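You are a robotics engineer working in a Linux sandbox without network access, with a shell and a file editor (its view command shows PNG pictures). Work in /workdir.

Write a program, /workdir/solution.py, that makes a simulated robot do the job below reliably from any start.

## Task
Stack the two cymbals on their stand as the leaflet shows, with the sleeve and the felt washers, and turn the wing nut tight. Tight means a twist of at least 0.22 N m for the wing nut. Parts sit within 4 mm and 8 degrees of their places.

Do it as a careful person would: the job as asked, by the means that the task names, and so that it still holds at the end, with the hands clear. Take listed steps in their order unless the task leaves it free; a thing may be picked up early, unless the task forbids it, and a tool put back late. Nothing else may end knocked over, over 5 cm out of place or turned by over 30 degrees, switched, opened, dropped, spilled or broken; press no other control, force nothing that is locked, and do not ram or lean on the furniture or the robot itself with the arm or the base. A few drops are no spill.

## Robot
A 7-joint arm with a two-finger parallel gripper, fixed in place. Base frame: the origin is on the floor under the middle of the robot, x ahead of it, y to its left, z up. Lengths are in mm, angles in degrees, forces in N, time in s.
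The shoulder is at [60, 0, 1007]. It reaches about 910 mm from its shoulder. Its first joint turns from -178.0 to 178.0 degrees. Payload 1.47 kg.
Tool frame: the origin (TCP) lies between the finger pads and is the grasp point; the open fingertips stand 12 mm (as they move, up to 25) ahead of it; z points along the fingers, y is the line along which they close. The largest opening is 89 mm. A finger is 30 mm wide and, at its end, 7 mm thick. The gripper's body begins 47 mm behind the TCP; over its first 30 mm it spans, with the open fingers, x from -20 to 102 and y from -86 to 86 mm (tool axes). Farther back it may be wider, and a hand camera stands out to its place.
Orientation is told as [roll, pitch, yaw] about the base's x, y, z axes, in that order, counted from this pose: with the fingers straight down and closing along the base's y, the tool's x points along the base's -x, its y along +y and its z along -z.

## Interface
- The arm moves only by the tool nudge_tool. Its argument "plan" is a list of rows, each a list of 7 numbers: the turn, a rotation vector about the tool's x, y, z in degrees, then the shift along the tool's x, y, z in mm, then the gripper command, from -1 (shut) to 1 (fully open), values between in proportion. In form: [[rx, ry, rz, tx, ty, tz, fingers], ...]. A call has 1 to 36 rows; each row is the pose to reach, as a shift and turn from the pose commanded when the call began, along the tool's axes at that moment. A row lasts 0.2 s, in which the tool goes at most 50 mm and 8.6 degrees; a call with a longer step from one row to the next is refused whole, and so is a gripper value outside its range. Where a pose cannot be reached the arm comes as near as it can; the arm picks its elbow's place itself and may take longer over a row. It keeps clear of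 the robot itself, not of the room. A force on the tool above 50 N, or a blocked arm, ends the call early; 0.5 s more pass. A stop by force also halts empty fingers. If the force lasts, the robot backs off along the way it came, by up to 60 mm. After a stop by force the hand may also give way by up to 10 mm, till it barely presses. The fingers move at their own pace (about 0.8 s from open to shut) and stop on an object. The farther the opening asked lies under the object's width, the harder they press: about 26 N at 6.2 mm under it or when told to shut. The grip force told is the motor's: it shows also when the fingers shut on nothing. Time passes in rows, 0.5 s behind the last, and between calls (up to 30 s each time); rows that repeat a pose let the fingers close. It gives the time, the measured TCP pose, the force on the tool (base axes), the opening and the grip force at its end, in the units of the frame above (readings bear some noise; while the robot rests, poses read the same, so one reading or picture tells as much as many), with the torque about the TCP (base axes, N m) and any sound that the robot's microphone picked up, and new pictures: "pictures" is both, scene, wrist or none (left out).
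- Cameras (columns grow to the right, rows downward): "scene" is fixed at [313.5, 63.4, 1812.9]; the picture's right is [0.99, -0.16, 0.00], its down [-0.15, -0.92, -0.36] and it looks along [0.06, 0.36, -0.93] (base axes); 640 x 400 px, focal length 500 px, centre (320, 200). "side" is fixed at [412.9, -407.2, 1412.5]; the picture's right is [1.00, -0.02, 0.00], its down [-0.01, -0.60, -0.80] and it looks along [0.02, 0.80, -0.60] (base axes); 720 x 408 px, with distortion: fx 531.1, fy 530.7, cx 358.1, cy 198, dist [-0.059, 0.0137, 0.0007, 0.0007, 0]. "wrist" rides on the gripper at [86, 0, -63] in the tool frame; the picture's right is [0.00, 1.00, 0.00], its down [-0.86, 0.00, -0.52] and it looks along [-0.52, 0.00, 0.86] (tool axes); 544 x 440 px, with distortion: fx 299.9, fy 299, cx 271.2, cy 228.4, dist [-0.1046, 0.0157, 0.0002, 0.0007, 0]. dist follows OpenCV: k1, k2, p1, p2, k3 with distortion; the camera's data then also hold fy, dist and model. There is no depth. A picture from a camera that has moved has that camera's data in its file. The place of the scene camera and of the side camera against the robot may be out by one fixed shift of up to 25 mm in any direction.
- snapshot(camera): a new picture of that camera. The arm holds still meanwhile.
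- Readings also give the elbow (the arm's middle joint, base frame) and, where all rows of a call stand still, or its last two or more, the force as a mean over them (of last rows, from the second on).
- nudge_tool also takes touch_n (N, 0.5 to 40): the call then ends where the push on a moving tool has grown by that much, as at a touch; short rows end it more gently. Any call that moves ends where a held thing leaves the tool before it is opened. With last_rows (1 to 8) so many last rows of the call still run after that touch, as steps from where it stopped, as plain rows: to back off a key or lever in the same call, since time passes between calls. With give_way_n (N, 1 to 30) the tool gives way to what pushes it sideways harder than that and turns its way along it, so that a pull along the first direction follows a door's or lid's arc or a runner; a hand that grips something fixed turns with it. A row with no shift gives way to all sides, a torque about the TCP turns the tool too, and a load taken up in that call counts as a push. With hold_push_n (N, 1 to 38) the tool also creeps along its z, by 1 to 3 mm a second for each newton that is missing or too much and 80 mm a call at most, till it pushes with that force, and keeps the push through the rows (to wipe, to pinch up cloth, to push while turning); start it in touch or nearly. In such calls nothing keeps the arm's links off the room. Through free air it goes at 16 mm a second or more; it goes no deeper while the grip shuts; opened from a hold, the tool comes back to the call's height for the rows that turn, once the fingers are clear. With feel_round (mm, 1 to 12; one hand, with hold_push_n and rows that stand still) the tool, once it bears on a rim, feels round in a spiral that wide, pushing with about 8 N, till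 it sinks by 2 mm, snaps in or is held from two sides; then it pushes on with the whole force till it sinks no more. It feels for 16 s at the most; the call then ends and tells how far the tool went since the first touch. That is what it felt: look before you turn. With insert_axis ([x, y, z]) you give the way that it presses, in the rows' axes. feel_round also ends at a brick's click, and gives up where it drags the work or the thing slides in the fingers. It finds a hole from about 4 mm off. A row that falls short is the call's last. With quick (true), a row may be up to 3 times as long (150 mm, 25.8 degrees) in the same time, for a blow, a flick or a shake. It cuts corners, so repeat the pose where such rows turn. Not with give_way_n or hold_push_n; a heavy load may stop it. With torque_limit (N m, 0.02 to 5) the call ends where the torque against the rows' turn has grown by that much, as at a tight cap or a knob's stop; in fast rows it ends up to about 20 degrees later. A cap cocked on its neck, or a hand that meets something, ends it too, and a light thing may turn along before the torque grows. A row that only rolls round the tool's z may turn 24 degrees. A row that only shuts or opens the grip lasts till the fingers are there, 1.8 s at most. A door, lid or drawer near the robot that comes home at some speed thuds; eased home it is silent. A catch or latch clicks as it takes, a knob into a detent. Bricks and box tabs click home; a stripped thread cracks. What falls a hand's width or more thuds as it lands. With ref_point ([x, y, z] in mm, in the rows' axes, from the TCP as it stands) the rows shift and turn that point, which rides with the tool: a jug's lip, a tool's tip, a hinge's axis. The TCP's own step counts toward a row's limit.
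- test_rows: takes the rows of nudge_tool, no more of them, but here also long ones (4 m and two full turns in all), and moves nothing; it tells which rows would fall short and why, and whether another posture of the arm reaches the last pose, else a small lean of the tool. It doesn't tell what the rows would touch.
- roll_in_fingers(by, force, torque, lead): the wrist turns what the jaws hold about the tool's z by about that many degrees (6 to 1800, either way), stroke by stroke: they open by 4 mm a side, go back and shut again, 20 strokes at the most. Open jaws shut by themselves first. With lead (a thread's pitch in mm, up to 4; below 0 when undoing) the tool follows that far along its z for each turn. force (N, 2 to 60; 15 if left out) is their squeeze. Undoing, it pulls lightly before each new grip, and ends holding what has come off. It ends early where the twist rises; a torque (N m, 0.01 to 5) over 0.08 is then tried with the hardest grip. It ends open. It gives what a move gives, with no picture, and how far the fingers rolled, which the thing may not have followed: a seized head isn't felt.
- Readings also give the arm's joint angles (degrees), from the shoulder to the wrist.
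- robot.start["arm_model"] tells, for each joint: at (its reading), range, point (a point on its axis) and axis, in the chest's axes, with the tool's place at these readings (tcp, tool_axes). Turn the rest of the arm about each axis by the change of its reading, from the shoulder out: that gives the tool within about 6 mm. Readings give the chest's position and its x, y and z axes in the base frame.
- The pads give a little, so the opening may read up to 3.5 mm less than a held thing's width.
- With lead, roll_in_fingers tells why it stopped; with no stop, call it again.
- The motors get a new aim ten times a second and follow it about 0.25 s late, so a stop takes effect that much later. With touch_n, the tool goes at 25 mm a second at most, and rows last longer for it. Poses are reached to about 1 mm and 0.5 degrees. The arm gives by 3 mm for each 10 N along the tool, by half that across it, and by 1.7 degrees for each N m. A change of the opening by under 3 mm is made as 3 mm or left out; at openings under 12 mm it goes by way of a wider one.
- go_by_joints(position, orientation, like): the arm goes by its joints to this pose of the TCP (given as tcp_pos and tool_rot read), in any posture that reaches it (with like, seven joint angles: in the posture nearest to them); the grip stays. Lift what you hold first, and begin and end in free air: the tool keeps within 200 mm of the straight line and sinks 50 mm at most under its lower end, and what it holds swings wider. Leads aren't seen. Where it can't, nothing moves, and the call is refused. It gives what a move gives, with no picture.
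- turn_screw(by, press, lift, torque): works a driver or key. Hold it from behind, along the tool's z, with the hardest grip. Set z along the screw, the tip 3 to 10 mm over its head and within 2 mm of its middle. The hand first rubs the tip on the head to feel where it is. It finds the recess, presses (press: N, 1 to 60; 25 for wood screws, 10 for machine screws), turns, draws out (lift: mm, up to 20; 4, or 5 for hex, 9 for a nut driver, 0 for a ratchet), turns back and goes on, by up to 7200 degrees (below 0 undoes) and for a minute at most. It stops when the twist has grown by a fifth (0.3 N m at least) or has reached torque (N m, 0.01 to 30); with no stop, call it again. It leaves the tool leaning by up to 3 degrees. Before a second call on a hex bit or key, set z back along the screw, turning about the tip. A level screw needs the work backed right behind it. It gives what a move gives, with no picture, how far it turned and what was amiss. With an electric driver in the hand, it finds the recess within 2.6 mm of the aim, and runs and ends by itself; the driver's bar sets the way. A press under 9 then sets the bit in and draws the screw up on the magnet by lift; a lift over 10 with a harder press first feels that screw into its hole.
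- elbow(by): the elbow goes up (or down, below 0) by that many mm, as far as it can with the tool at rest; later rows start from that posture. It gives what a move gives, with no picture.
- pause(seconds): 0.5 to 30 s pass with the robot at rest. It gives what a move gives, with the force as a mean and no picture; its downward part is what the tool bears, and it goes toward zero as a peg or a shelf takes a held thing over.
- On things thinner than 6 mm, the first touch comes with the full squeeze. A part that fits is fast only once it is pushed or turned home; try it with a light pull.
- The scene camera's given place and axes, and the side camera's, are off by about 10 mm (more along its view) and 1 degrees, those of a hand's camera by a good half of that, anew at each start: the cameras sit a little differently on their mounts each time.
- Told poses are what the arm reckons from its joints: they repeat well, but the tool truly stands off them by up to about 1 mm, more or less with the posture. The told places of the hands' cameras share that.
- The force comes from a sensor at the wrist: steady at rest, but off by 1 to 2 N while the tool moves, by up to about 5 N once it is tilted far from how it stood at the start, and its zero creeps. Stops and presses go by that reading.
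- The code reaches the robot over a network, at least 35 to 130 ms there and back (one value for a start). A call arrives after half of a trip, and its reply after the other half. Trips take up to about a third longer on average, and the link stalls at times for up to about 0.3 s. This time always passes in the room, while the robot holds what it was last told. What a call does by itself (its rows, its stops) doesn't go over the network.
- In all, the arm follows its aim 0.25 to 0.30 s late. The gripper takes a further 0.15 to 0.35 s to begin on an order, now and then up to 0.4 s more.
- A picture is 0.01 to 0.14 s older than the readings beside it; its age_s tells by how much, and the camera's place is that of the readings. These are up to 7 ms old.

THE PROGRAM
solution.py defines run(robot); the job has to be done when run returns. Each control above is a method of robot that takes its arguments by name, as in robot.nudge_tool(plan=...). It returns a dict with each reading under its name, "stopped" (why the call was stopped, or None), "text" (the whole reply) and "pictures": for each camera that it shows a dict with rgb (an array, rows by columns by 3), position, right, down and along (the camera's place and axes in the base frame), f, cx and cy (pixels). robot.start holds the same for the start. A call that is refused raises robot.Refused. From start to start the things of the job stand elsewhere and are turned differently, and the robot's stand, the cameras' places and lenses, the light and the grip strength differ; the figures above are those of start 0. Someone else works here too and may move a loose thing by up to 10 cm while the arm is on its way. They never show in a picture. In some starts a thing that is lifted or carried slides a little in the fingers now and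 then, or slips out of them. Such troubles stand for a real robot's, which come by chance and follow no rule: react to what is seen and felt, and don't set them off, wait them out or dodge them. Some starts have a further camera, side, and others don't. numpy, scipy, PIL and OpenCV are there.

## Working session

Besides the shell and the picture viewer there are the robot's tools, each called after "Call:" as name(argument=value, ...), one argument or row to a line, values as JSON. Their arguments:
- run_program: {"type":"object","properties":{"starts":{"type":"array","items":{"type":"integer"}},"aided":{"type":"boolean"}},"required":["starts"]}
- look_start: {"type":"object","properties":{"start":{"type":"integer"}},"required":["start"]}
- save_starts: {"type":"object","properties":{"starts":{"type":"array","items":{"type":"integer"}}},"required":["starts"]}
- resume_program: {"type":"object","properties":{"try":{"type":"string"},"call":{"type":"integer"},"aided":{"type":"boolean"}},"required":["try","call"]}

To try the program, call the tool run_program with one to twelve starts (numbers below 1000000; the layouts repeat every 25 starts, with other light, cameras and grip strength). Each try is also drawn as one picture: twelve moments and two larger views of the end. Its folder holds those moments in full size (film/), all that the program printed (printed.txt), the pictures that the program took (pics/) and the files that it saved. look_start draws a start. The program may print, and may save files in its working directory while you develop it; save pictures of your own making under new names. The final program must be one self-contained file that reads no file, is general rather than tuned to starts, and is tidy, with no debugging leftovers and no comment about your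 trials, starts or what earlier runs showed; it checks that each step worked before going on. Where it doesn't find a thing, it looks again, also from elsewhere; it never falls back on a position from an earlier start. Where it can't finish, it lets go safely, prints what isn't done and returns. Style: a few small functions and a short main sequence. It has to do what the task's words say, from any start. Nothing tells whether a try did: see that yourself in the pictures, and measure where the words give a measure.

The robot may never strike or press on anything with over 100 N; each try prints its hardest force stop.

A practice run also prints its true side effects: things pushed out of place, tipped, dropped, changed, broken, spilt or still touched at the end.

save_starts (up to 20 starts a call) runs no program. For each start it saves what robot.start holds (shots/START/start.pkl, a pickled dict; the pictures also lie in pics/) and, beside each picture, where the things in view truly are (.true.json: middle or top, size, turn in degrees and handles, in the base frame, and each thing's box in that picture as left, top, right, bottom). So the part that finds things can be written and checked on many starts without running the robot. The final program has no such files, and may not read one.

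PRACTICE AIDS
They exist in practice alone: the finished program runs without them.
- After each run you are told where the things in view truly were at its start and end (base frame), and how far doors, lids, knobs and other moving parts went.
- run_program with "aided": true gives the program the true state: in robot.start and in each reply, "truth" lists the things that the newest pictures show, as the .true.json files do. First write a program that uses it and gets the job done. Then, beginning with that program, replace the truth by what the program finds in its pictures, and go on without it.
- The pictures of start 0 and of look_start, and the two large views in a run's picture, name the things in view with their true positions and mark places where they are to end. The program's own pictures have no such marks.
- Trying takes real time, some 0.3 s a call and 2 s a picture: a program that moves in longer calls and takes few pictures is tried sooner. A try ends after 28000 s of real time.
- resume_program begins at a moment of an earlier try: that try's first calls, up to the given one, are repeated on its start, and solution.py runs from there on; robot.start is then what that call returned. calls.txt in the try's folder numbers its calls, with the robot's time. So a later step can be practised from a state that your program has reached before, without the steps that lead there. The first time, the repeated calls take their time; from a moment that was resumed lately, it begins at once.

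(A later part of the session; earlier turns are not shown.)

```bash
cd /workdir; ls; ls runs | tail -5; wc -l src/*.py dev/debug.py; cat src/a_geo.py src/b_parts.py
```

```text
dev
pics
runs
shots
solution.py
src
start0
015_start72
015_start73
015_start74
016_start20
016_start45
  121 src/a_geo.py
  104 src/b_parts.py
  181 src/c_vision.py
   87 src/d_arm.py
  140 src/e_job.py
  257 src/f_steps.py
   55 dev/debug.py
  945 total
"""Stacks two cymbals, a sleeve and three felts on their stand and turns the wing nut tight.

Things are found with the wrist camera by fitting edge models to its pictures; the camera's mount is
calibrated on the stand first. Lengths are in mm, angles in degrees, forces in N.
"""
from itertools import product
from typing import NamedTuple

import cv2
import numpy as np
from scipy import ndimage
from scipy.spatial import ConvexHull
from scipy.spatial.transform import Rotation

norm = np.linalg.norm
UP = np.array([0, 0, 1.])
SHOULDER = np.array([60, 0, 1007.])
FINGERS_DOWN = np.diag([-1., 1, -1])
OPEN = 88.9


class Setback(Exception):
    """A step did not work; the text says why."""


# Geometry

class Pose(NamedTuple):
    p: np.ndarray
    R: np.ndarray = np.eye(3)

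    def __call__(self, points):
        return self.p + points @ self.R.T

    def __matmul__(self, other):
        return Pose(self(other.p), self.R @ other.R)

    def inverse(self):
        return Pose(-self.p @ self.R, self.R.T)

    def shifted(self, by):
        return Pose(self.p + by, self.R)

    def back(self, by):
        return self.shifted(-by * self.R[:, 2])


def turn(vector):
    return Rotation.from_rotvec(vector, degrees=True).as_matrix()


def vector_of(R):
    return Rotation.from_matrix(R).as_rotvec(degrees=True)


def angle(a, b):
    return np.degrees(np.arctan2(norm(np.cross(a, b)), a @ b))


def heading(a):
    return np.array([np.cos(np.radians(a)), np.sin(np.radians(a)), 0])


def apart(a, b):
    return norm((a - b)[..., :2], axis=-1)


def bearing(p):
    return np.degrees(np.arctan2(p[1] - SHOULDER[1], p[0] - SHOULDER[0]))


def polar(a, r, z):
    return np.r_[SHOULDER[:2], z] + r * heading(a)


def down(a, yaw=0, lean=0):
    """Fingers down at bearing a: the camera points outward but for yaw, the tips lean outward."""
    return turn(lean * heading(a - 90)) @ turn(UP * (a + yaw + 180)) @ FINGERS_DOWN


def twist(tool):
    """The tool's turn away from the wrist's middle posture."""
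    return vector_of(down(bearing(tool.p)).T @ tool.R)


def stretch(tool):
    """Distance from the shoulder to the wrist; the straight arm gives 649."""
    v = tool.back(247).p - SHOULDER
    along = v @ tool.R[:, 2]
    return np.hypot(np.sqrt(v @ v - along ** 2) - 76, along)


def between(a, b, step, spin):
    """Poses from a to b that go round the shoulder and keep off the last joint's ends."""
    ends = [np.r_[bearing(t.p), apart(t.p, SHOULDER), t.p[2], twist(t)] for t in (a, b)]
    count = 1
    while True:
        way = [Pose(polar(*q[:3]), down(q[0]) @ turn(q[3:])) for q in np.linspace(*ends, count + 1)]
        excess = max(max(norm(t.p - s.p) / step, norm(vector_of(s.R.T @ t.R)) / spin) for s, t in zip(way, way[1:]))
        if excess <= 1:
            return way[1:]
        count = int(np.ceil(count * excess))


def tip(width):
    """How far the fingertips stand ahead of the TCP."""
    return np.sqrt(55 ** 2 - (width / 2 - 9) ** 2) - 29.7


def finger(width, side):
    outline = (0, 38), (0, 0), (7, 0), (10, 11), (13, 22), (22, 34), (32, 47), (42, 60), (15, 70)
    return np.array([[x, side * (width / 2 + y), tip(width) - z] for x in (-15, -5, 5, 15) for y, z in outline])


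def hand(width):
    """Points on the fingers, the housing and the camera, in the tool frame."""
    housing = [[44, 57, 0] * heading(a) - UP * z for a in range(0, 360, 15) for z in range(80, 300, 15)]
    camera = [[x, y, -42] for x in range(-24, 110, 12) for y in range(-30, 31, 12)]
    return np.vstack([finger(width, 1), finger(width, -1), housing, camera])


# The things of the job

class Shape:
    """A union of convex pieces, kept as face planes and as points along the edges."""

    def __init__(self, *pieces):
        self.pieces, self.corners, self.planes, rows = pieces, np.vstack(pieces), [], []
        for corners in pieces:
            hull = ConvexHull(corners)
            self.planes.append(np.unique(hull.equations.round(3), axis=0))
            for (face, k), other in np.ndenumerate(hull.neighbors):
                n, m = hull.equations[[face, other], :3]
                a, b = corners[np.delete(hull.simplices[face], k)]
                if face < other and n @ m < .9999:
                    count = int(norm(b - a) / 3 + .9)
                    rows += [(a + (b - a) * (i + .5) / count, (b - a) / norm(b - a), n, m) for i in range(count)]
        self.points, self.along, self.left, self.right = np.moveaxis(rows, 1, 0)
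        self.sharp = (self.left * self.right).sum(1) < .7

    def edges(self, eye):
        """The outline and the sharp edges that show from eye: points and directions."""
        sight = eye - self.points
        left, right = (self.left * sight).sum(1) > 0, (self.right * sight).sum(1) > 0
        i = np.flatnonzero((left != right) | (left & self.sharp))
        for planes in self.planes:
            rate = sight[i] @ planes[:, :3].T + 1e-9
            t = -(self.points[i] @ planes[:, :3].T + planes[:, 3]) / rate
            i = i[np.where(rate < 0, t, 0).max(1) + .002 > np.where(rate > 0, t, 1).min(1)]
        return self.points[i], self.along[i]


def lathe(*profile):
    angles = np.linspace(0, 360, int(20 + .6 * profile[0][0]), endpoint=False)
    return np.array([r * heading(a) + UP * z for r, z in profile for a in angles])


def drum(r, low, high):
    return lathe((r, low), (r, high))


def circle(r, z):
    return drum(r, z - .02, z + .02)


def wing(side):
    outline = (7.2, 12.6), (18.5, 22.4), (22.2, 22.4), (24.2, 16.4), (17, 5.8), (9.5, 3.2)
    return np.array([[side * x, y, z] for x, z in outline for y in (-2, 2)])


def cymbal(r, drop):
    return Shape(lathe((r, -drop), (35, -9)), lathe((35, -9), (23, .5), (12, 2)))


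class Grip(NamedTuple):
    centre: float       # height on the part's axis at which the pads close
    depth: float        # how far the fingertips reach past that point
    width: float
    squeeze: float      # the opening asked
    yaws: tuple         # turns of the closing line about the part's axis


class Part(NamedTuple):
    """The origin of a part is the lower mouth of its hole."""
    name: str
    shape: Shape
    colour: str
    seat: float         # height of the origin over the stand's foot, once the part is on
    lies: tuple         # ways to lie: tilt, number of headings, number of spins
    grips: tuple = ()
    rim: tuple = ()     # of a cymbal: radius, and depth below the origin


BOARD, POST_TOP, SLEEVE_TOP, ROD_TOP, NUT_HOME = 9, 69, 149, 167, 153.5
FOOT = Shape(drum(81.5, 0, 9))
STAND = Shape(*FOOT.pieces, circle(13.1, 105), lathe((3.8, 137), (3.8, 166.2), (3.2, ROD_TOP)))
POST = Shape(drum(16, -60, 0), drum(5, 0, 10))
ANY_YAW = tuple(range(0, 360, 15))
FELT = dict(shape=Shape(drum(19, .8, 11.5), circle(7.3, 11.5)), lies=((0, 1, 1), (22, 6, 1), (90, 12, 1)),
            grips=(Grip(7, 5, 38, 29, ANY_YAW),))
SLEEVE = Part('sleeve', Shape(drum(19, .8, 9.2), lathe((5.5, 9), (5.5, 42), (4.8, 44.6))), 'black', 105,
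              ((0, 1, 1), (22, 8, 1), (111, 18, 1)), (Grip(28, 11, 11.4, 0, ANY_YAW),))
NUT = Part('wing nut', Shape(drum(10.3, .4, 12.6), circle(4.2, .4), circle(4.2, 12.6), wing(1), wing(-1)), 'steel', 162.5,
           ((0, 1, 12), (28, 6, 12), (90, 24, 1), (110, 24, 1), (129, 24, 1), (180, 1, 12)),
           (Grip(8, 5.5, 21, 0, (0, 180)), Grip(16.4, 6, 48.5, 0, (90, 270))))
STACK = (SLEEVE,
         Part('red felt', colour='red', seat=115, **FELT),
         Part('large cymbal', cymbal(100, 18.7), 'brass', 127, ((0, 1, 1),), rim=(100, 20)),
         Part('first black felt', colour='black', seat=129, **FELT),
         Part('small cymbal', cymbal(75, 15), 'brass', 141, ((0, 1, 1),), rim=(75, 17)),
         Part('second black felt', colour='black', seat=143, **FELT),
         NUT)


def resting(part, table):
    """The poses in which a part may lie, but for its place on the table."""
    poses = [Pose(UP * (table + POST_TOP))] if part.rim else []
    for tilt, headings, spins in part.lies:
        for i, j in np.ndindex(headings, spins):
            R = turn(UP * i * 360 / headings) @ turn([tilt, 0, 0]) @ turn(UP * j * 180 / spins)
            floor = table - (part.shape.corners @ R[2]).min()
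            poses += [Pose(UP * (floor + lift), R) for lift in ([0] if 0 < tilt < 60 else [0, BOARD])]
    return poses
```

```bash
cd /workdir; cat src/c_vision.py src/d_arm.py
```

```text
# Seeing

FAINT = .015 ** 2       # energy of an edge that counts half
CELL = 3
GRID = np.moveaxis(np.mgrid[-250:1100:CELL, -450:950:CELL, 0:1], 0, -1)[:, :, 0].astype(float)


def sample(image, uv):
    out = cv2.remap(image, uv.astype('f4').reshape(len(uv), -1, 2), None, cv2.INTER_LINEAR)
    return out.reshape(uv.shape[:-1] + image.shape[2:])


def across(field, uv, normals):
    """The part of an edge field that runs across the normals."""
    x, y = np.moveaxis(normals, -1, 0)
    edge = sample(field, uv)
    return edge[..., 0] * (x * x - y * y) + edge[..., 1] * 2 * x * y


class View:
    """A wrist picture as an edge field. All views share mount, the correction to the camera's told pose."""

    def __init__(self, picture, tool, width, mount):
        self.picture, self.mount, self.blurred = picture, mount, {}
        self.rgb = cv2.GaussianBlur(picture['rgb'].astype('f4'), (0, 0), .8)
        root = np.sqrt(self.rgb / np.median(self.rgb))
        gx, gy = cv2.Sobel(root, -1, 1, 0) / 8, cv2.Sobel(root, -1, 0, 1) / 8
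        self.free = np.zeros(root.shape[:2], 'u1')
        self.free[3:-30, 3:-3] = 1
        for side in (-1, 1):
            hull = cv2.convexHull(self.pixels(tool(finger(width, side))).astype('i4'))
            cv2.polylines(cv2.fillConvexPoly(self.free, hull, 0), [hull], True, 0, 10)
        self.edge = np.dstack([(gx * gx - gy * gy).mean(2), (2 * gx * gy).mean(2)]) * self.free[..., None]
        self.even = self.edge / (norm(self.edge, axis=2, keepdims=True) + FAINT)

    def camera(self, change=0):
        told = Pose(np.array(self.picture['position']), np.array([self.picture[k] for k in ('right', 'down', 'along')]).T)
        mount = self.mount + change
        return told @ Pose(mount[3:], turn(mount[:3]))

    def pixels(self, points, change=0):
        q, lens = self.camera(change).inverse()(points), self.picture
        x, y = np.moveaxis(q[..., :2] / np.maximum(q[..., 2:], 1), -1, 0)
        k1, k2, p1, p2, k3 = lens['dist']
        r = np.minimum(x * x + y * y, 2)
        k = 1 + r * (k1 + r * (k2 + r * k3)) + 2 * (p1 * y + p2 * x)
        return np.stack([(x * k + p2 * r) * lens['f'] + lens['cx'], (y * k + p1 * r) * lens['fy'] + lens['cy']], -1)

    def shows(self, points):
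        return sample(self.free, self.pixels(points)) > 0

    def outline(self, shape, pose):
        """The visible edge points of a shape: in space, in the picture, and their normals there."""
        points, along = shape.edges(pose.inverse()(self.camera().p))
        uv, ahead = self.pixels(pose(np.array([points, points + along])))
        normals = (ahead - uv) @ [[0, 1], [-1, 0]]
        keep = sample(self.free, uv) > 0
        return pose(points[keep]), uv[keep], normals[keep] / (norm(normals[keep], axis=1, keepdims=True) + 1e-9)

    def support(self, uv, normals, blur):
        if blur not in self.blurred:
            self.blurred[blur] = cv2.GaussianBlur(self.even, (0, 0), blur)
        return across(self.blurred[blur], uv, normals).sum(-1) if uv.size else 0

    def offsets(self, uv, normals, span):
        """How far along each normal the best edge lies, and its weight."""
        t = np.arange(-span - 1, span + 1.1, .5)
        e = np.sqrt(np.maximum(across(self.edge, uv[:, None] + t[:, None] * normals[:, None], normals[:, None]), 0))
        t, a, b, c = t[2:-2], e[:, :-4], e[:, 2:-2], e[:, 4:]
        peak = b * (b >= e[:, 1:-3]) * (b >= e[:, 3:-1]) * np.exp(-(t / span) ** 2)
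        k = np.arange(len(e)), peak.argmax(1)
        fine = np.clip((c[k] - a[k]) / (4 * b[k] - 2 * a[k] - 2 * c[k] + 1e-9), -.5, .5)
        return t[k[1]] + fine, peak[k] ** 2 / (peak[k] ** 2 + FAINT)


def score(shape, views, pose):
    """The share of a shape's edges that the pictures bear out."""
    outlines = [view.outline(shape, pose)[1:] for view in views]
    return sum(v.support(*o, .6) for v, o in zip(views, outlines)) / (sum(len(o[0]) for o in outlines) + 20)


def fit(shape, views, pose, slack=(30,) * 6, spans=(5, 4, 3, 3, 2, 2, 2, 2), axes=np.eye(3), tune=False):
    """Pulls a pose onto the edges. slack is the likely turn and shift about axes; tune fits the mount too."""
    stiff = 1 / np.r_[slack, np.repeat([1, 10], 3 * tune)].clip(1e-3) ** 2
    total = np.r_[np.zeros(6), views[0].mount[:6 * tune]]
    for span in spans:
        H, g = np.diag(stiff), -stiff * total
        for view in views:
            points, uv, normals = view.outline(shape, pose)
            if len(points):
                offset, weight = view.offsets(uv, normals, span)
                weight /= 1 + (4 * offset / span) ** 2
                moves = [np.radians(np.cross(a, points - pose.p)) for a in axes.T] + list(axes.T)
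                moved = [*view.pixels(np.array([points + .1 * m for m in moves]))]
                moved += [view.pixels(points, .1 * e) for e in np.eye(6 * tune)]
                J = 10 * ((moved - uv) * normals).sum(2)
                H, g = H + J * weight @ J.T, g + J * weight @ offset
        step = np.linalg.solve(H, g)
        total += step
        pose = Pose(pose.p + axes @ step[3:6], turn(axes @ step[:3]) @ pose.R)
        views[0].mount[:6 * tune] += step[6:]
    return pose


def match(shape, views, poses, span, step, tries=3, blur=2, **options):
    """Slides each pose over a level square, fits the likeliest and gives the best with its score."""
    shifts = np.mgrid[-span:span + .1:step, -span:span + .1:step, 0:1].reshape(3, -1).T
    found = []
    for pose in poses:
        total, count = np.zeros(len(shifts)), 20
        for view in views:
            points, _, normals = view.outline(shape, pose)
            k = len(points) // 60 + 1
            total += k * view.support(view.pixels(points[::k] + shifts[:, None]), normals[::k], blur)
            count += len(points)
        found.append((total.max() / count, pose.shifted(shifts[total.argmax()])))
    fits = [fit(shape, views, pose, **options) for _, pose in sorted(found, key=lambda f: -f[0])[:tries]]
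    return max(((score(shape, views, pose), pose) for pose in fits), key=lambda f: f[0])


def colour_fits(part, views, pose):
    ring = pose(lathe((50, -10) if part.rim else (13, 9)))
    seen = np.vstack([sample(v.rgb, v.pixels(ring))[v.shows(ring)] / np.median(v.rgb[..., 1]) for v in views])
    r, g, b = np.median(seen, 0) if len(seen) else (1, 1, 1)
    return dict(red=r > 1.7 * g and g < 1.6 * b, black=r < 1.5 * g and g < .75, brass=r > 1.4 * b, steel=True)[part.colour]


def recognise(part, views, poses, span, step, **options):
    """Like match, but the score also takes in the colour, and that a felt may pass for the sleeve."""
    sure, pose = match(part.shape, views, poses, span, step, **options)
    if part is SLEEVE:
        sure -= 3 * max(0, score(FELT['shape'], views, fit(FELT['shape'], views, pose)) - sure)
    return sure * colour_fits(part, views, pose), pose


def mosaic(views, z):
    """The plane at height z, blended over the views: colour, edge strength and cornerness."""
    total, weight, plane = 0, 1e-6, GRID + UP * z
    for view in views:
        strength = norm(view.even, axis=2)
        corner = cv2.GaussianBlur(strength, (0, 0), 7) - norm(cv2.GaussianBlur(view.even, (0, 0), 7), axis=2)
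        w = view.shows(plane)[..., None] / (1 + (norm(plane - view.camera().p, axis=2, keepdims=True) / 400) ** 6)
        total = total + w * sample(np.dstack([view.rgb, norm(view.edge, axis=2) ** .5, corner]), view.pixels(plane))
        weight = weight + w
    total /= weight
    return total[..., :3], total[..., 3], total[..., 4]


def cells(points):
    return np.rint((points - GRID[0, 0])[:, :2] / CELL).clip(0, np.subtract(GRID.shape[:2], 1)).astype('i4')


def grown(mask, by):
    """A mask of the grid widened by so many mm, or narrowed if below 0."""
    if by < 0:
        return ndimage.distance_transform_edt(mask) * CELL > -by
    return ndimage.distance_transform_edt(~mask) * CELL <= by


def dark_disc(colour):
    """The place that looks most like the stand's foot: dark within, and light all round."""
    light = np.log(colour[..., 1] + 1).astype('f4')
    light[colour[..., 1] < 1] = np.median(light[light > 1])
    r = CELL * np.hypot(*np.mgrid[-40:41, -40:41])
    inner, outer = (cv2.filter2D(light, -1, (k / k.sum()).astype('f4')) for k in ((r > 40) & (r < 70), (r > 92) & (r < 115)))
    reach = apart(GRID, SHOULDER)
    return GRID.reshape(-1, 3)[np.argmax((outer - inner) * (reach > 390) * (reach < 800))]


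def surfaces(colour, edges, stand):
    """Masks of the bare table, of the boards and of the whole table top."""
    ring = abs(apart(GRID, stand) - 115) < 15
    tone = np.log(colour + 1) - np.median(np.log(colour[ring] + 1), 0)
    plain = (np.ptp(tone, axis=2) < .12) & (abs(tone[..., 1] + .15) < .45) & (edges < .02)
    label = ndimage.label(grown(plain, -5))[0]
    bare = grown(np.isin(label, label[grown(plain, -45)]), 5) & plain
    top = cv2.fillConvexPoly(np.zeros(bare.shape, 'u1'), cv2.convexHull(cv2.findNonZero(bare.astype('u1'))), 1) > 0
    wood = ndimage.binary_fill_holes(top & (tone[..., 0] - tone[..., 2] > .3))
    return bare, grown(grown(wood, -65), 95) & wood, top


# Moving

class Arm:
    def __init__(self, robot):
        self.robot, self.width, self.mount = robot, OPEN, np.zeros(6)
        self.read(robot.start)

    def read(self, reply):
        self.reply, self.gap = reply, reply['gripper_width']
        R = Rotation.from_euler('xyz', reply['tool_rot'], degrees=True).as_matrix()
        self.pose = Pose(np.array(reply['tcp_pos']), R @ FINGERS_DOWN)

    def move(self, *poses, width=None, step=45, spin=8.3, **options):
        """Goes through the poses, with one opening or one for each; tells whether it arrived."""
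        way = []
        widths = np.broadcast_to(self.width if width is None else width, len(poses))
        for a, b, w in zip((self.pose, *poses), poses, widths):
            way += [(pose, min(w, OPEN)) for pose in between(a, b, step, spin)]
        self.width = way[-1][1]
        for i in range(0, len(way), 36):
            rows = [(self.pose.inverse() @ pose, w) for pose, w in way[i:i + 36]]
            self.read(self.robot.nudge_tool(plan=[[*vector_of(t.R), *t.p, 2 * w / OPEN - 1] for t, w in rows], **options))
            if self.reply['stopped'] or norm(self.pose.p - way[i:i + 36][-1][0].p) > 8:
                return False
        return norm(vector_of(self.pose.R.T @ poses[-1].R)) < 4

    def go(self, *poses, **options):
        if not self.move(*poses, **options):
            raise Setback(f"the arm did not arrive ({self.reply['stopped'] or 'out of reach'})")

    def feel(self, *poses, force=3, **options):
        """A slow move that ends at a touch; gives the way left."""
        self.move(*poses, step=3, touch_n=force, **options)
        return norm(self.pose.p - poses[-1].p)

    def grip(self, width):
        self.go(self.pose, self.pose, width=width)

    def holds(self):
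        return self.gap > self.width + 1.2

    def overhead(self, tool):
        """The pose over this one in which the hand clears everything, drawn in as far as reach asks."""
        tool = tool.shifted(UP * max(0, 1010 - tool.p[2]))
        while stretch(tool) > 620:
            tool = tool.shifted(-5 * heading(bearing(tool.p)))
        return tool

    def untwist(self, a):
        home = Pose(polar(a, 480, 1060), down(a))
        angles = Rotation.from_matrix(home.R @ FINGERS_DOWN).as_euler('xyz', degrees=True)
        self.read(self.robot.go_by_joints(position=home.p.tolist(), orientation=angles.tolist(), like=[a, 0, 0, 90, 0, 90, 0]))

    def travel(self, goal, width=None):
        """Up, across and down to goal; an empty hand straightens the elbow on the way."""
        joints = self.reply['joint angles']
        if not self.holds() and max(abs(joints[2]), abs(joints[4])) > 30:
            self.go(self.overhead(self.pose))
            self.untwist(bearing(goal.p))
        self.go(self.overhead(self.pose), self.overhead(goal), goal, width=[self.width] + 2 * [width or self.width])

    def look(self):
        return View(self.robot.snapshot(camera='wrist')['pictures']['wrist'], self.pose, self.gap, self.mount)

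    def look_from(self, poses):
        self.travel(poses[0], OPEN)
        views = [self.look()]
        for pose in poses[1:]:
            self.go(pose)
            views.append(self.look())
        return views


def hover(point, yaw, distance, lean=0, side=0):
    """The tool pointing at a point from above, leaning outward as far as reach asks."""
    for lean in range(lean, 60, 3):
        tool = Pose(point, turn(side * heading(bearing(point))) @ down(bearing(point), yaw, lean)).back(distance)
        if stretch(tool) < 630:
            return tool
    raise Setback('a thing is out of reach')


def overview(bearings, r):
    """Tool poses from which the camera looks straight down on the table."""
    return [Pose(polar(a, r, 1150), down(a, 0, 31)) @ Pose(np.array([-86, 0, 63])) for a in bearings]
```

```bash
cd /workdir; cat src/e_job.py
```

```text
# What is where

class Scene:
    """What is known of the table: the stand's foot, the parts on it and those that still lie about."""

    def __init__(self, arm):
        self.arm, self.stand, self.done, self.stack = arm, None, [], STAND
        self.places, self.posts, self.doubts, self.surveys = {}, {}, [], 0
        self.bare = self.ground = None

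    def find_stand(self):
        """Finds the stand and calibrates the camera on it, until all views agree."""
        for attempt in range(6):
            views = self.arm.look_from(overview((70, 40, 10), 580 - 60 * (attempt % 2)))
            foot = dark_disc(mosaic(views, 750)[0]) + UP * 740
            top = foot + UP * ROD_TOP
            looks = (0, 90, 30, 0), (45, 70, 10, 25), (70, 50), (140, 50), (0, 50), (-140, 50), (-70, 50), (-45, 70, 10, -25)
            views = self.arm.look_from([hover(top, *look) for look in looks])
            self.arm.mount[:] = 0
            pose = fit(FOOT, views, Pose(foot), (0, 0, 0, 30, 30, 10), (30, 20, 15, 10, 6, 4, 3), tune=True)
            pose = fit(STAND, views, pose, (0, 0, 0, 30, 30, 10), (4, 3, 2, 2, 2), tune=True)
            singly = [fit(STAND, [view], pose, (0, 0, 0, 30, 30, 0)) for view in views]
            if all(score(FOOT, [view], one) > .55 and apart(one.p, pose.p) < 1.5 for view, one in zip(views, singly)):
                self.stand = pose.p
                return
            self.arm.mount[:] = 0
        raise Setback('the stand was not found')

    def follow_stand(self, view):
        """Checks the stand's place in a picture; tells whether it had moved."""
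        slack = 0, 0, 0, 30, 30, 0
        sure, pose = match(self.stack, [view], [Pose(self.stand)], 4, 2, slack=slack)
        if sure < .35:
            sure, pose = match(self.stack, [view], [Pose(self.stand)], 120, 3, slack=slack)
        if sure < .35:
            return False
        shift = apart(pose.p, self.stand)
        if shift > 3 or not self.done:
            self.stand = pose.p
        return shift > 3

    def survey(self):
        """Maps the table and makes a best guess for each part that is not on the stand yet."""
        shift, r = ((0, 580), (8, 660), (-8, 500))[self.surveys % 3]
        self.surveys += 1
        views, table = self.arm.look_from(overview(np.arange(90, -11, -25) + shift, r)), self.stand[2]
        colour, edges, corner = mosaic(views, table + BOARD)
        self.bare, boards, top = surfaces(colour, edges, self.stand)
        open_top = grown(grown(self.bare | boards, 45), -30)
        unknown = ndimage.distance_transform_edt(top & ~open_top & (apart(GRID, self.stand) > 130)) * CELL
        self.ground = table + BOARD * ndimage.gaussian_filter(boards * 1., 1) + 1.4 * unknown
        peaks = (corner == ndimage.maximum_filter(corner, 11)) & (corner > .2) & open_top & (apart(GRID, SHOULDER) < 890)
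        spots, self.places = sorted(zip(corner[peaks], GRID[peaks]), key=lambda s: -s[0]), {}
        for part in sorted(STACK[len(self.done):], key=lambda part: not part.rim):
            guess = self.guess_cymbal(part, views) if part.rim else self.guess_small(part, views, spots)
            if guess is not None:
                self.places[part] = guess
                spots = [s for s in spots if apart(s[1], guess.p) > (part.rim[0] - 5 if part.rim else 30)]

    def guess_cymbal(self, part, views):
        tiles = [polar(a, r, 0) for r in (450, 590, 730, 870) for a in np.arange(-20, 110, 8000 / r)]
        poses = [pose.shifted(tile) for tile in tiles for pose in resting(part, self.stand[2])[:2]]
        sure, pose = recognise(part, views, poses, 72, 4, blur=3)
        if sure > .4 and pose.p[2] > self.stand[2] + POST_TOP - 8:
            self.posts[part] = Pose(pose.p)
        return pose if sure > .4 else None

    def guess_small(self, part, views, spots):
        poses, best = resting(part, self.stand[2]), (.04, None)
        spots = [s for s in spots if apart(s[1], self.stand) > 45]
        for corner, spot in spots[:6 if part is NUT else 12]:
            near = [view for view in views if view.shows(spot + UP[None] * self.stand[2])[0]] or views
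            sure, pose = recognise(part, near, [pose.shifted(spot) for pose in poses], 18, 3, blur=1.5, spans=(3, 2, 2))
            rank = sure * corner / 2 ** sum(p is part and apart(at, pose.p) < 25 for p, at in self.doubts)
            if rank > best[0] and all(apart(pose.p, other.p) > 30 for other in self.places.values()):
                best = rank, pose
        return best[1]

    def locate(self, part):
        """The pose of a part from close pictures, on the stand or where it lies."""
        if part not in self.places:
            self.survey()
        if part not in self.places:
            raise Setback(f'the {part.name} was not seen')
        guess = self.places.pop(part).p
        if apart(guess, self.stand) < 10 and guess[2] > self.stand[2] + 90:
            guess, distance = self.stand + UP * 150, 80
            spins = resting(part, 0)[:24:2] if part is NUT else [Pose(UP)]
            poses = [Pose(self.stand + UP * z, s.R) for z in np.arange(min(part.seat, NUT_HOME), ROD_TOP + 3, 3) for s in spins]
        else:
            distance = 135 if part.rim or apart(guess, self.stand) < 190 else 110
            poses = [pose.shifted(guess * [1, 1, 0]) for pose in resting(part, self.stand[2])]
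            guess = guess + UP * 10
        views = self.arm.look_from([hover(guess, yaw, distance) for yaw in (70, 0, -70)])
        sure, pose = recognise(part, views, poses, 24, 2, tries=12)
        if sure < (.28 if part is NUT else .45):
            self.doubts.append((part, guess))
            raise Setback(f'the {part.name} was not where it was expected')
        if pose.R[2, 2] > np.cos(np.radians(4)):
            pose = fit(part.shape, views, Pose(pose.p, aligned(pose.R, UP)), (0, 0, 30, 30, 30, 30), (2, 2, 2))
        self.places[part] = pose
        return pose

    def seated(self, part, pose):
        low, high = (NUT_HOME - 4, ROD_TOP - 2) if part is NUT else (part.seat - 3.5, part.seat + 3.5)
        return apart(pose.p, self.stand) < 4 and low < pose.p[2] - self.stand[2] < high and angle(pose.R[:, 2], UP) < 7

    def add(self, part):
        self.done.append(part)
        self.places.pop(part)
        self.stack = Shape(*self.stack.pieces, *(piece + UP * part.seat for piece in part.shape.pieces))

    def heights(self, but):
        """A height map of everything but one part."""
        things = [(self.stack, Pose(self.stand))] + [(POST, pose) for pose in self.posts.values()]
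        heights = self.ground
        for shape, pose in things + [(part.shape, pose) for part, pose in self.places.items() if part is not but]:
            for corners in map(pose, shape.pieces):
                hull = cv2.convexHull(cells(corners)[:, ::-1].copy())
                mask = cv2.polylines(cv2.fillConvexPoly(np.zeros(heights.shape, 'u1'), hull, 1), [hull], True, 1, 2)
                heights = np.maximum(heights, mask * corners[:, 2].max())
        return heights


def aligned(R, axis, own=UP):
    """R, turned the shortest way that brings its direction own onto axis."""
    across = np.cross(R @ own, axis)
    return turn(across / (norm(across) + 1e-12) * angle(R @ own, axis)) @ R


def trouble(heights, tool, width):
    """A cost for a tool pose: nearness to things, to the end of the reach and to the wrist's ends."""
    wrist, reach = norm(twist(tool)), stretch(tool)
    if wrist > 150 or reach > 642:
        return np.inf
    points = tool(hand(width))
    room = (points[:, 2] - heights[tuple(cells(points).T)]).min()
    return 6 * max(0, 1.5 - room) + .5 * max(0, reach - 625) + .03 * wrist
```

```bash
cd /workdir; cat src/f_steps.py; cat dev/debug.py; cat dev/mk.sh
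```

```text
# Picking up and putting down

def grasps(part, pose, heights):
    """Ways to take a small part, best first: the tool's pose, the opening before, and the grip."""
    found, floor = [], pose(part.shape.corners)[:, 2].min()
    for grip in part.grips:
        for yaw, pitch, roll in product(grip.yaws, range(-130, 131, 10), (0, -10, 10, -20, 20) if part is NUT else (0,)):
            R = pose.R @ turn(UP * yaw) @ FINGERS_DOWN @ turn([0, pitch, 0]) @ turn([roll, 0, 0])
            if R[2, 2] > -.45:
                continue
            straight = grip is part.grips[0] and pitch == roll == 0
            shift = 0 if straight else np.clip(30 * R[2, 0], -10, 10)
            width = grip.width + (9 if straight else 12)
            tool = Pose(pose(UP * grip.centre), R) @ Pose(np.array([shift, 0, grip.depth - tip(grip.width)]))
            low = min(tool(finger(w, side))[:, 2].min() for w in (width, grip.width) for side in (-1, 1))
            rise = max(0, floor + 1 - low) / -R[2, 2]
            if rise < grip.depth - 2:
                cost = trouble(heights, tool.back(rise), width) + 2 * rise + 20 * (not straight) + .2 * abs(pitch) + .4 * abs(roll)
                found.append((cost, tool.back(rise), width, grip))
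    return [f[1:] for f in sorted(found, key=lambda f: f[0]) if f[0] < 120]


def pick_small(scene, part, pose):
    """Takes a small part, from another side where a finger meets something; gives its pose in the hand."""
    arm, ways = scene.arm, grasps(part, pose, scene.heights(part))
    for attempt in range(4):
        if not ways:
            break
        tool, width, grip = ways[0]
        if attempt == 0:
            arm.travel(tool.back(70), width)
        arm.go(tool.back(70), tool.back(40 if part is SLEEVE else 25), width=width)
        if arm.feel(tool, force=4) < 3:
            arm.grip(grip.squeeze)
            if arm.holds() and abs(arm.gap - grip.width) < 9:
                hold = arm.pose.inverse() @ pose
                if arm.feel(arm.pose.back(25), force=8) < 3:
                    arm.go(tool.back(70))
                    return Pose(hold.p * [1, 0, 1], hold.R)
            arm.grip(width)
            arm.go(tool.back(70))
            break
        arm.go(tool.back(70))
        ways = [way for way in ways if abs(way[0].R[:, 1] @ tool.R[:, 1]) < .85]
    raise Setback(f'the fingers did not get the {part.name}')


def set_down(scene, part, hold):
    """Puts a small part on a free spot within easy reach, as nearly upright as the hand can."""
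    arm, heights, table = scene.arm, scene.heights(part), scene.stand[2]
    room = np.minimum(ndimage.distance_transform_edt(scene.bare & (heights < table + 1)) * CELL, 55)
    worth = room - .3 * np.maximum(abs(apart(GRID, SHOULDER) - 520) - 60, 0)
    tilts, found = {0, 12, 25, *(tilt for tilt, _, _ in part.lies if tilt >= 90)}, []
    for _ in range(3):
        spot, loss = GRID.reshape(-1, 3)[worth.argmax()], 55 - worth.max()
        worth[apart(GRID, spot) < 80] = -99
        for yaw, tilt, sign in product(range(0, 360, 20), tilts, (1, -1)):
            R = turn(UP * yaw) @ turn(sign * tilt * hold.R[1])
            pose = Pose(spot + UP * (table - (part.shape.corners @ R[2]).min()), R)
            found.append((trouble(heights, pose @ hold.inverse(), arm.gap + 10) + .6 * tilt + loss, pose))
    pose = min(found, key=lambda f: f[0])[1]
    tool = pose @ hold.inverse()
    arm.travel(tool.shifted(UP * 30))
    arm.feel(tool.shifted(-UP * 3))
    arm.grip(arm.gap + 14)
    arm.go(arm.pose.back(70))
    scene.places[part] = pose


def level(facing, pitch, side):
    """Fingers pointing along a heading and closing up and down, the camera to the right or to the left."""
    z, x = turn(pitch * heading(facing + 90)) @ heading(facing), heading(facing - 90 * side)
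    return np.c_[x, np.cross(z, x), z]


def at_rim(part, pose, facing, side, lift, pitch, width):
    """The tool with its lower finger under a cymbal's rim, which it has raised by the angle lift."""
    (r, drop), R = part.rim, level(facing, pitch, side)
    frame = Pose(pose.p, aligned(np.eye(3), pose.R[:, 2])) @ Pose(14 * heading(facing) + UP, turn(lift * heading(facing + 90)))
    rim = frame(-(r + 14) * heading(facing) - (drop + 1) * UP)
    return Pose(rim, R) @ Pose(np.array([0, -side * width / 2, 28 - tip(width)]))


FACINGS = 30, 45, 20, 60, -30, -45, -20, -60


def pick_cymbal(scene, part, pose):
    """Slips a finger under the rim, tips the cymbal on its post and pinches it; gives its pose in the hand."""
    arm, heights, ways = scene.arm, scene.heights(part), []
    for order, off in enumerate(FACINGS):
        facing, side = bearing(pose.p) + off, np.sign(off)
        scoop = [at_rim(part, pose, facing, side, 16 * k, 33 - 25 * k, 34 - 20 * k) for k in np.linspace(0, 1, 7)]
        entry = scoop[0] @ Pose(np.array([0, 5 * side, 0]))
        cost = trouble(heights, entry, 34) + trouble(heights, entry.back(25), 34) + trouble(heights, scoop[-1], 14)
        ways.append((cost + 2 * order + 30 * scene.doubts.count((off, part)), off, entry, scoop))
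    _, off, entry, scoop = min(ways, key=lambda way: way[0])
    scene.doubts.append((off, part))
    arm.travel(entry.back(50), 34)
    if arm.feel(entry, force=4) < 3:
        arm.go(*scoop, width=np.linspace(34, 14, 7))
        arm.go(at_rim(part, pose, bearing(pose.p) + off, np.sign(off), 16, 8, 2), width=0)
        arm.grip(0)
        if arm.holds():
            hold = at_rim(part, Pose(0 * UP), 0, np.sign(off), 0, -8, 2).inverse()
            arm.go(arm.pose.shifted(UP * 25), step=5)
            return hold
    arm.go(entry.back(50), width=34)
    raise Setback(f'the fingers did not get the {part.name}')


def in_hand(arm, view, part, hold):
    """Where a part sits in the hand now, in case it has slid between the pads."""
    starts = [arm.pose @ hold.shifted([x, 0, z]) for x, z in product((0, -4, 4), repeat=2)]
    fits = [fit(part.shape, [view], start, (2, 10, 2, 3, .3, 3), (10, 7, 5, 3, 3, 2), arm.pose.R) for start in starts]
    return arm.pose.inverse() @ max(fits, key=lambda pose: score(part.shape, [view], pose))


# Putting on the rod

def over_rod(stand, hold, R, z, lean=0):
    """The tool that holds a part on the rod's axis at height z, upright but for a lean about the tool's x."""
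    facing = np.degrees(np.arctan2(R[1, 2], R[0, 2]))
    R = aligned(R, turn(lean * heading(facing + 90)) @ UP, hold.R[:, 2])
    return Pose(stand + UP * z - R @ hold.p, R)


def spiral(pitch, rings):
    return [k * pitch * heading(a) for k in range(rings + 1) for a in np.linspace(0, 360, max(1, 6 * k), endpoint=False)]


def thread_on(scene, part, hold):
    """Lowers a held part over the rod to its seat, feeling round for the hole where it stops short."""
    arm, a = scene.arm, bearing(scene.stand)
    R = down(a, 120 if part is NUT else 0)
    if part.rim:
        side, heights = np.sign(-hold.R[1, 2]), scene.heights(part)
        options = [level(a + side * off, 4, side) for off in (45, 30, 60, 20, 75)]
        R = min(options, key=lambda R: round(trouble(heights, over_rod(scene.stand, hold, R, part.seat, 12), 14) / 8))

    def tool(z):
        lean = np.interp(z, (part.seat + 3, SLEEVE_TOP), (11, 4)) if part.rim else 0
        return over_rod(scene.stand, hold, R, z, lean)

    arm.travel(tool(ROD_TOP + 30))
    for _ in range(3):
        view = arm.look()
        if not scene.follow_stand(view):
            break
        arm.go(tool(ROD_TOP + 30))
    seen = in_hand(arm, view, part, hold)
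    arm.go(tool(ROD_TOP + 12))
    arm.go(tool(ROD_TOP + 8))
    offsets, centre, block = spiral(1.3, 3), np.zeros(3), ROD_TOP
    slack = 6 if part.rim else 2
    while offsets:
        shift = centre + offsets.pop(0)
        z = (arm.pose @ hold).p[2] - scene.stand[2]
        way = [tool(z + 1.5).shifted(shift)] + [tool(h).shifted(shift) for h in (SLEEVE_TOP, part.seat + 3) if part.seat < h < z]
        if z < ROD_TOP + 4:
            arm.move(arm.pose.shifted(UP * 1.5), way[0])
        arm.feel(*way[1:], tool(part.seat - 3).shifted(shift), force=2.5)
        z = (arm.pose @ hold).p[2] - scene.stand[2]
        if not arm.holds():
            raise Setback(f'the {part.name} slipped out')
        if z < part.seat + slack:
            return
        if z < block - 4:
            offsets, centre, block = spiral(1, 2)[1:], shift, z
    arm.go(arm.pose.shifted(UP * 60))
    raise Setback(f'the {part.name} did not go over the rod')


def let_go(arm, part):
    if part.rim:
        arm.grip(14)
        arm.go(arm.pose.shifted(-45 * arm.pose.R[:, 2] * [1, 1, 0] - 6 * UP), step=4)
    else:
        arm.grip(62 if part is NUT else arm.gap + 16)
        arm.go(arm.pose.shifted(UP * 40))


def screw(arm, by, sink=0, centre=(0, 0, 0), **options):
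    """Turns the hand clockwise about the upright through a point of the tool frame."""
    axis = Pose(arm.pose(np.array(centre)))
    start, parts = axis.inverse() @ arm.pose, np.linspace(0, 1, int(by // 8) + 2)[1:]
    return arm.move(*(Pose(axis.p - UP * sink * k, turn(-UP * by * k)) @ start for k in parts), **options)


def tighten(scene, pose):
    """Turns the nut down by half turns, and at last in small steps, until the twist is well over the mark."""
    arm, a = scene.arm, bearing(scene.stand)
    yaw = (np.degrees(np.arctan2(pose.R[1, 0], pose.R[0, 0])) - a + 50) % 180 - 50
    place = scene.stand + UP * (NUT_HOME + 5.5 + tip(21))
    arm.travel(Pose(place + UP * 30, down(a, yaw)), 62)
    for _ in range(26):
        arm.go(Pose(place, down(a, yaw)), width=62)
        arm.go(Pose(place, down(a, yaw)))
        rest = arm.reply['moment'][2]
        arm.grip(0)
        if not 17 < arm.gap < 40:
            break
        torque = 0
        while (left := 90 - twist(arm.pose)[2]) > 4:
            by = 3 if torque > .08 else left
            screw(arm, by, by / 180, torque_limit=.1)
            torque = arm.reply['moment'][2] - rest
            if torque > TIGHT:
                return let_go(arm, NUT)
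        arm.grip(62)
        yaw = 90
    let_go(arm, NUT)
    raise Setback('the wing nut did not get tight')


TIGHT = .42


def put_on(scene, part):
    """One round of work on a part; tells whether it is seen to be in its place."""
    arm, pose = scene.arm, scene.locate(part)
    if scene.seated(part, pose):
        if part is NUT:
            tighten(scene, pose)
            return scene.locate(NUT).p[2] < scene.stand[2] + NUT_HOME + 3
        return True
    hold = (pick_cymbal if part.rim else pick_small)(scene, part, pose)
    if not part.rim and (hold.R[2, 2] > -.997 or abs(arm.gap - part.grips[0].width) > 9):
        set_down(scene, part, hold)
        return False
    thread_on(scene, part, hold)
    if part is NUT:
        screw(arm, 230, 2, hold.p)
    let_go(arm, part)
    scene.places[part] = Pose(scene.stand + UP * part.seat)
    return False


def run(robot):
    arm = Arm(robot)
    scene = Scene(arm)
    arm.go(arm.overhead(arm.pose))
    arm.untwist(70)
    scene.find_stand()
    for part in STACK:
        for _ in range(8):
            try:
                if put_on(scene, part):
                    break
            except Setback as why:
                print(why)
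                if arm.holds():
                    return
        else:
            print('not done', part.name)
            return
        scene.add(part)
    arm.travel(Pose(polar(bearing(scene.stand), 450, 1060), down(bearing(scene.stand))))


# ---- practice only ----
import pickle, time, sys
np.set_printoptions(precision=1, suppress=True, linewidth=200)
LOG = open('log.txt', 'w'); DBG = dict(n=0, part=None, arm=None, truth=[])
def log(*a): print(*a, file=LOG, flush=True)
TN = {'sleeve': ('cymbal sleeve', 22), 'red felt': ('red felt washer', 6), 'first black felt': ('black felt washer', 6), 'second black felt': ('black felt washer', 6),
      'wing nut': ('wing nut', 11.5), 'large cymbal': ('large cymbal', -9), 'small cymbal': ('small cymbal', -7.5)}
def true_of(part, near):
    L = [t for t in DBG['truth'] if t['name'] == TN[part.name][0]]
    return min(L, key=lambda t: norm(t['centre'] - near)) if L else None
def versus(part, pose):
    t = true_of(part, pose.p)
    return '' if t is None else f"err {pose(UP * TN[part.name][1]) - t['centre']} tilt {angle(pose.R[:, 2], UP):.1f}/{t['tilt']}"
_read = Arm.read
def read(self, r):
    _read(self, r); DBG['arm'] = self; DBG['n'] += 1
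    if r.get('truth'): DBG['truth'] = r['truth']
    f = sys._getframe(1)
    while f.f_code.co_name in ('move', 'go', 'feel', 'grip', 'read', 'travel', 'screw', 'wrapped'): f = f.f_back
    t = true_of(DBG['part'], self.pose.p) if DBG['part'] else None
    extra = f"| {t['centre']} t{t['tilt']} hand {self.pose.inverse()(np.array(t['centre']))}" if t and self.width < 80 else ''
    log(f"  {DBG['n'] - 1} {r['time_s']:.0f}s {f.f_code.co_name} {self.pose.p} tw{twist(self.pose).round().astype(int)} F{r['contact_force']} M{r['moment'][2]} w{self.gap}/{r['grasp_force']} J{np.round(r['joint angles']).astype(int)[[2, 4, 5, 6]]} {(r['stopped'] or '')[:70]} {r.get('sound') or ''} {extra}")
Arm.read = read
def look(self):
    r = self.robot.snapshot(camera='wrist'); DBG['n'] += 1
    if r.get('truth'): DBG['truth'] = r['truth']
    f = sys._getframe(1); f = f.f_back if f.f_code.co_name == 'look_from' else f
    r['reading'] = {k: v for k, v in self.reply.items() if k != 'pictures'}; r['mount'] = self.mount.copy()
    r['extra'] = dict(part=DBG['part'] and DBG['part'].name, hold=tuple(f.f_locals['hold']) if f.f_locals.get('hold') is not None else None, stand=DBG.get('scene') and DBG['scene'].stand)
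    pickle.dump(r, open(f"{DBG['n'] - 1:03d}_{f.f_code.co_name}.pkl", 'wb'))
    return View(r['pictures']['wrist'], self.pose, self.gap, self.mount)
Arm.look = look
def wrap(owner, name, after=None, before=None):
    old = owner[name] if isinstance(owner, dict) else getattr(owner, name)
    def wrapped(*a, **k):
        if before: before(*a)
        try: out = old(*a, **k)
        except Setback as e: log('SETBACK in', name, e); raise
        if after:
            s = after(out, *a, **k)
            if s: log(s)
        return out
    if isinstance(owner, dict): owner[name] = wrapped
    else: setattr(owner, name, wrapped)
G = globals()
def _b(scene, part, *a): DBG['part'] = part; DBG['scene'] = scene; log('==', part.name)
wrap(G, 'put_on', before=_b)
wrap(Scene, 'find_stand', lambda o, s: f'stand {s.stand} mount {s.arm.mount}')
wrap(Scene, 'follow_stand', lambda o, s, v: f'follow {o} {s.stand} score {score(s.stack, [v], Pose(s.stand)):.2f}')
wrap(Scene, 'survey', lambda o, s: 'survey ' + ' '.join(f'{p.name[:7]}{q.p.round()}' for p, q in s.places.items()))
wrap(Scene, 'locate', lambda o, s, p: f'located {p.name} {o.p} {versus(p, o)}')
wrap(G, 'recognise', lambda o, p, v, *a, **k: k.get('tries') and f'recognise {o[0]:.2f} {o[1].p} tilt {angle(o[1].R[:, 2], UP):.1f}')
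wrap(G, 'in_hand', lambda o, arm, v, p, h, *a: f'in_hand prior {h.p} seen {o.p} turn {vector_of(o.R @ h.R.T)} score {score(p.shape, [v], arm.pose @ o):.2f} prior {versus(p, arm.pose @ h)} seen {versus(p, arm.pose @ o)}')
#!/bin/bash
cd /workdir; cat src/[a-z]_*.py > solution.py; [ "$1" = clean ] || cat dev/debug.py >> solution.py
python3 -c "import ast;ast.parse(open('solution.py').read())"
```

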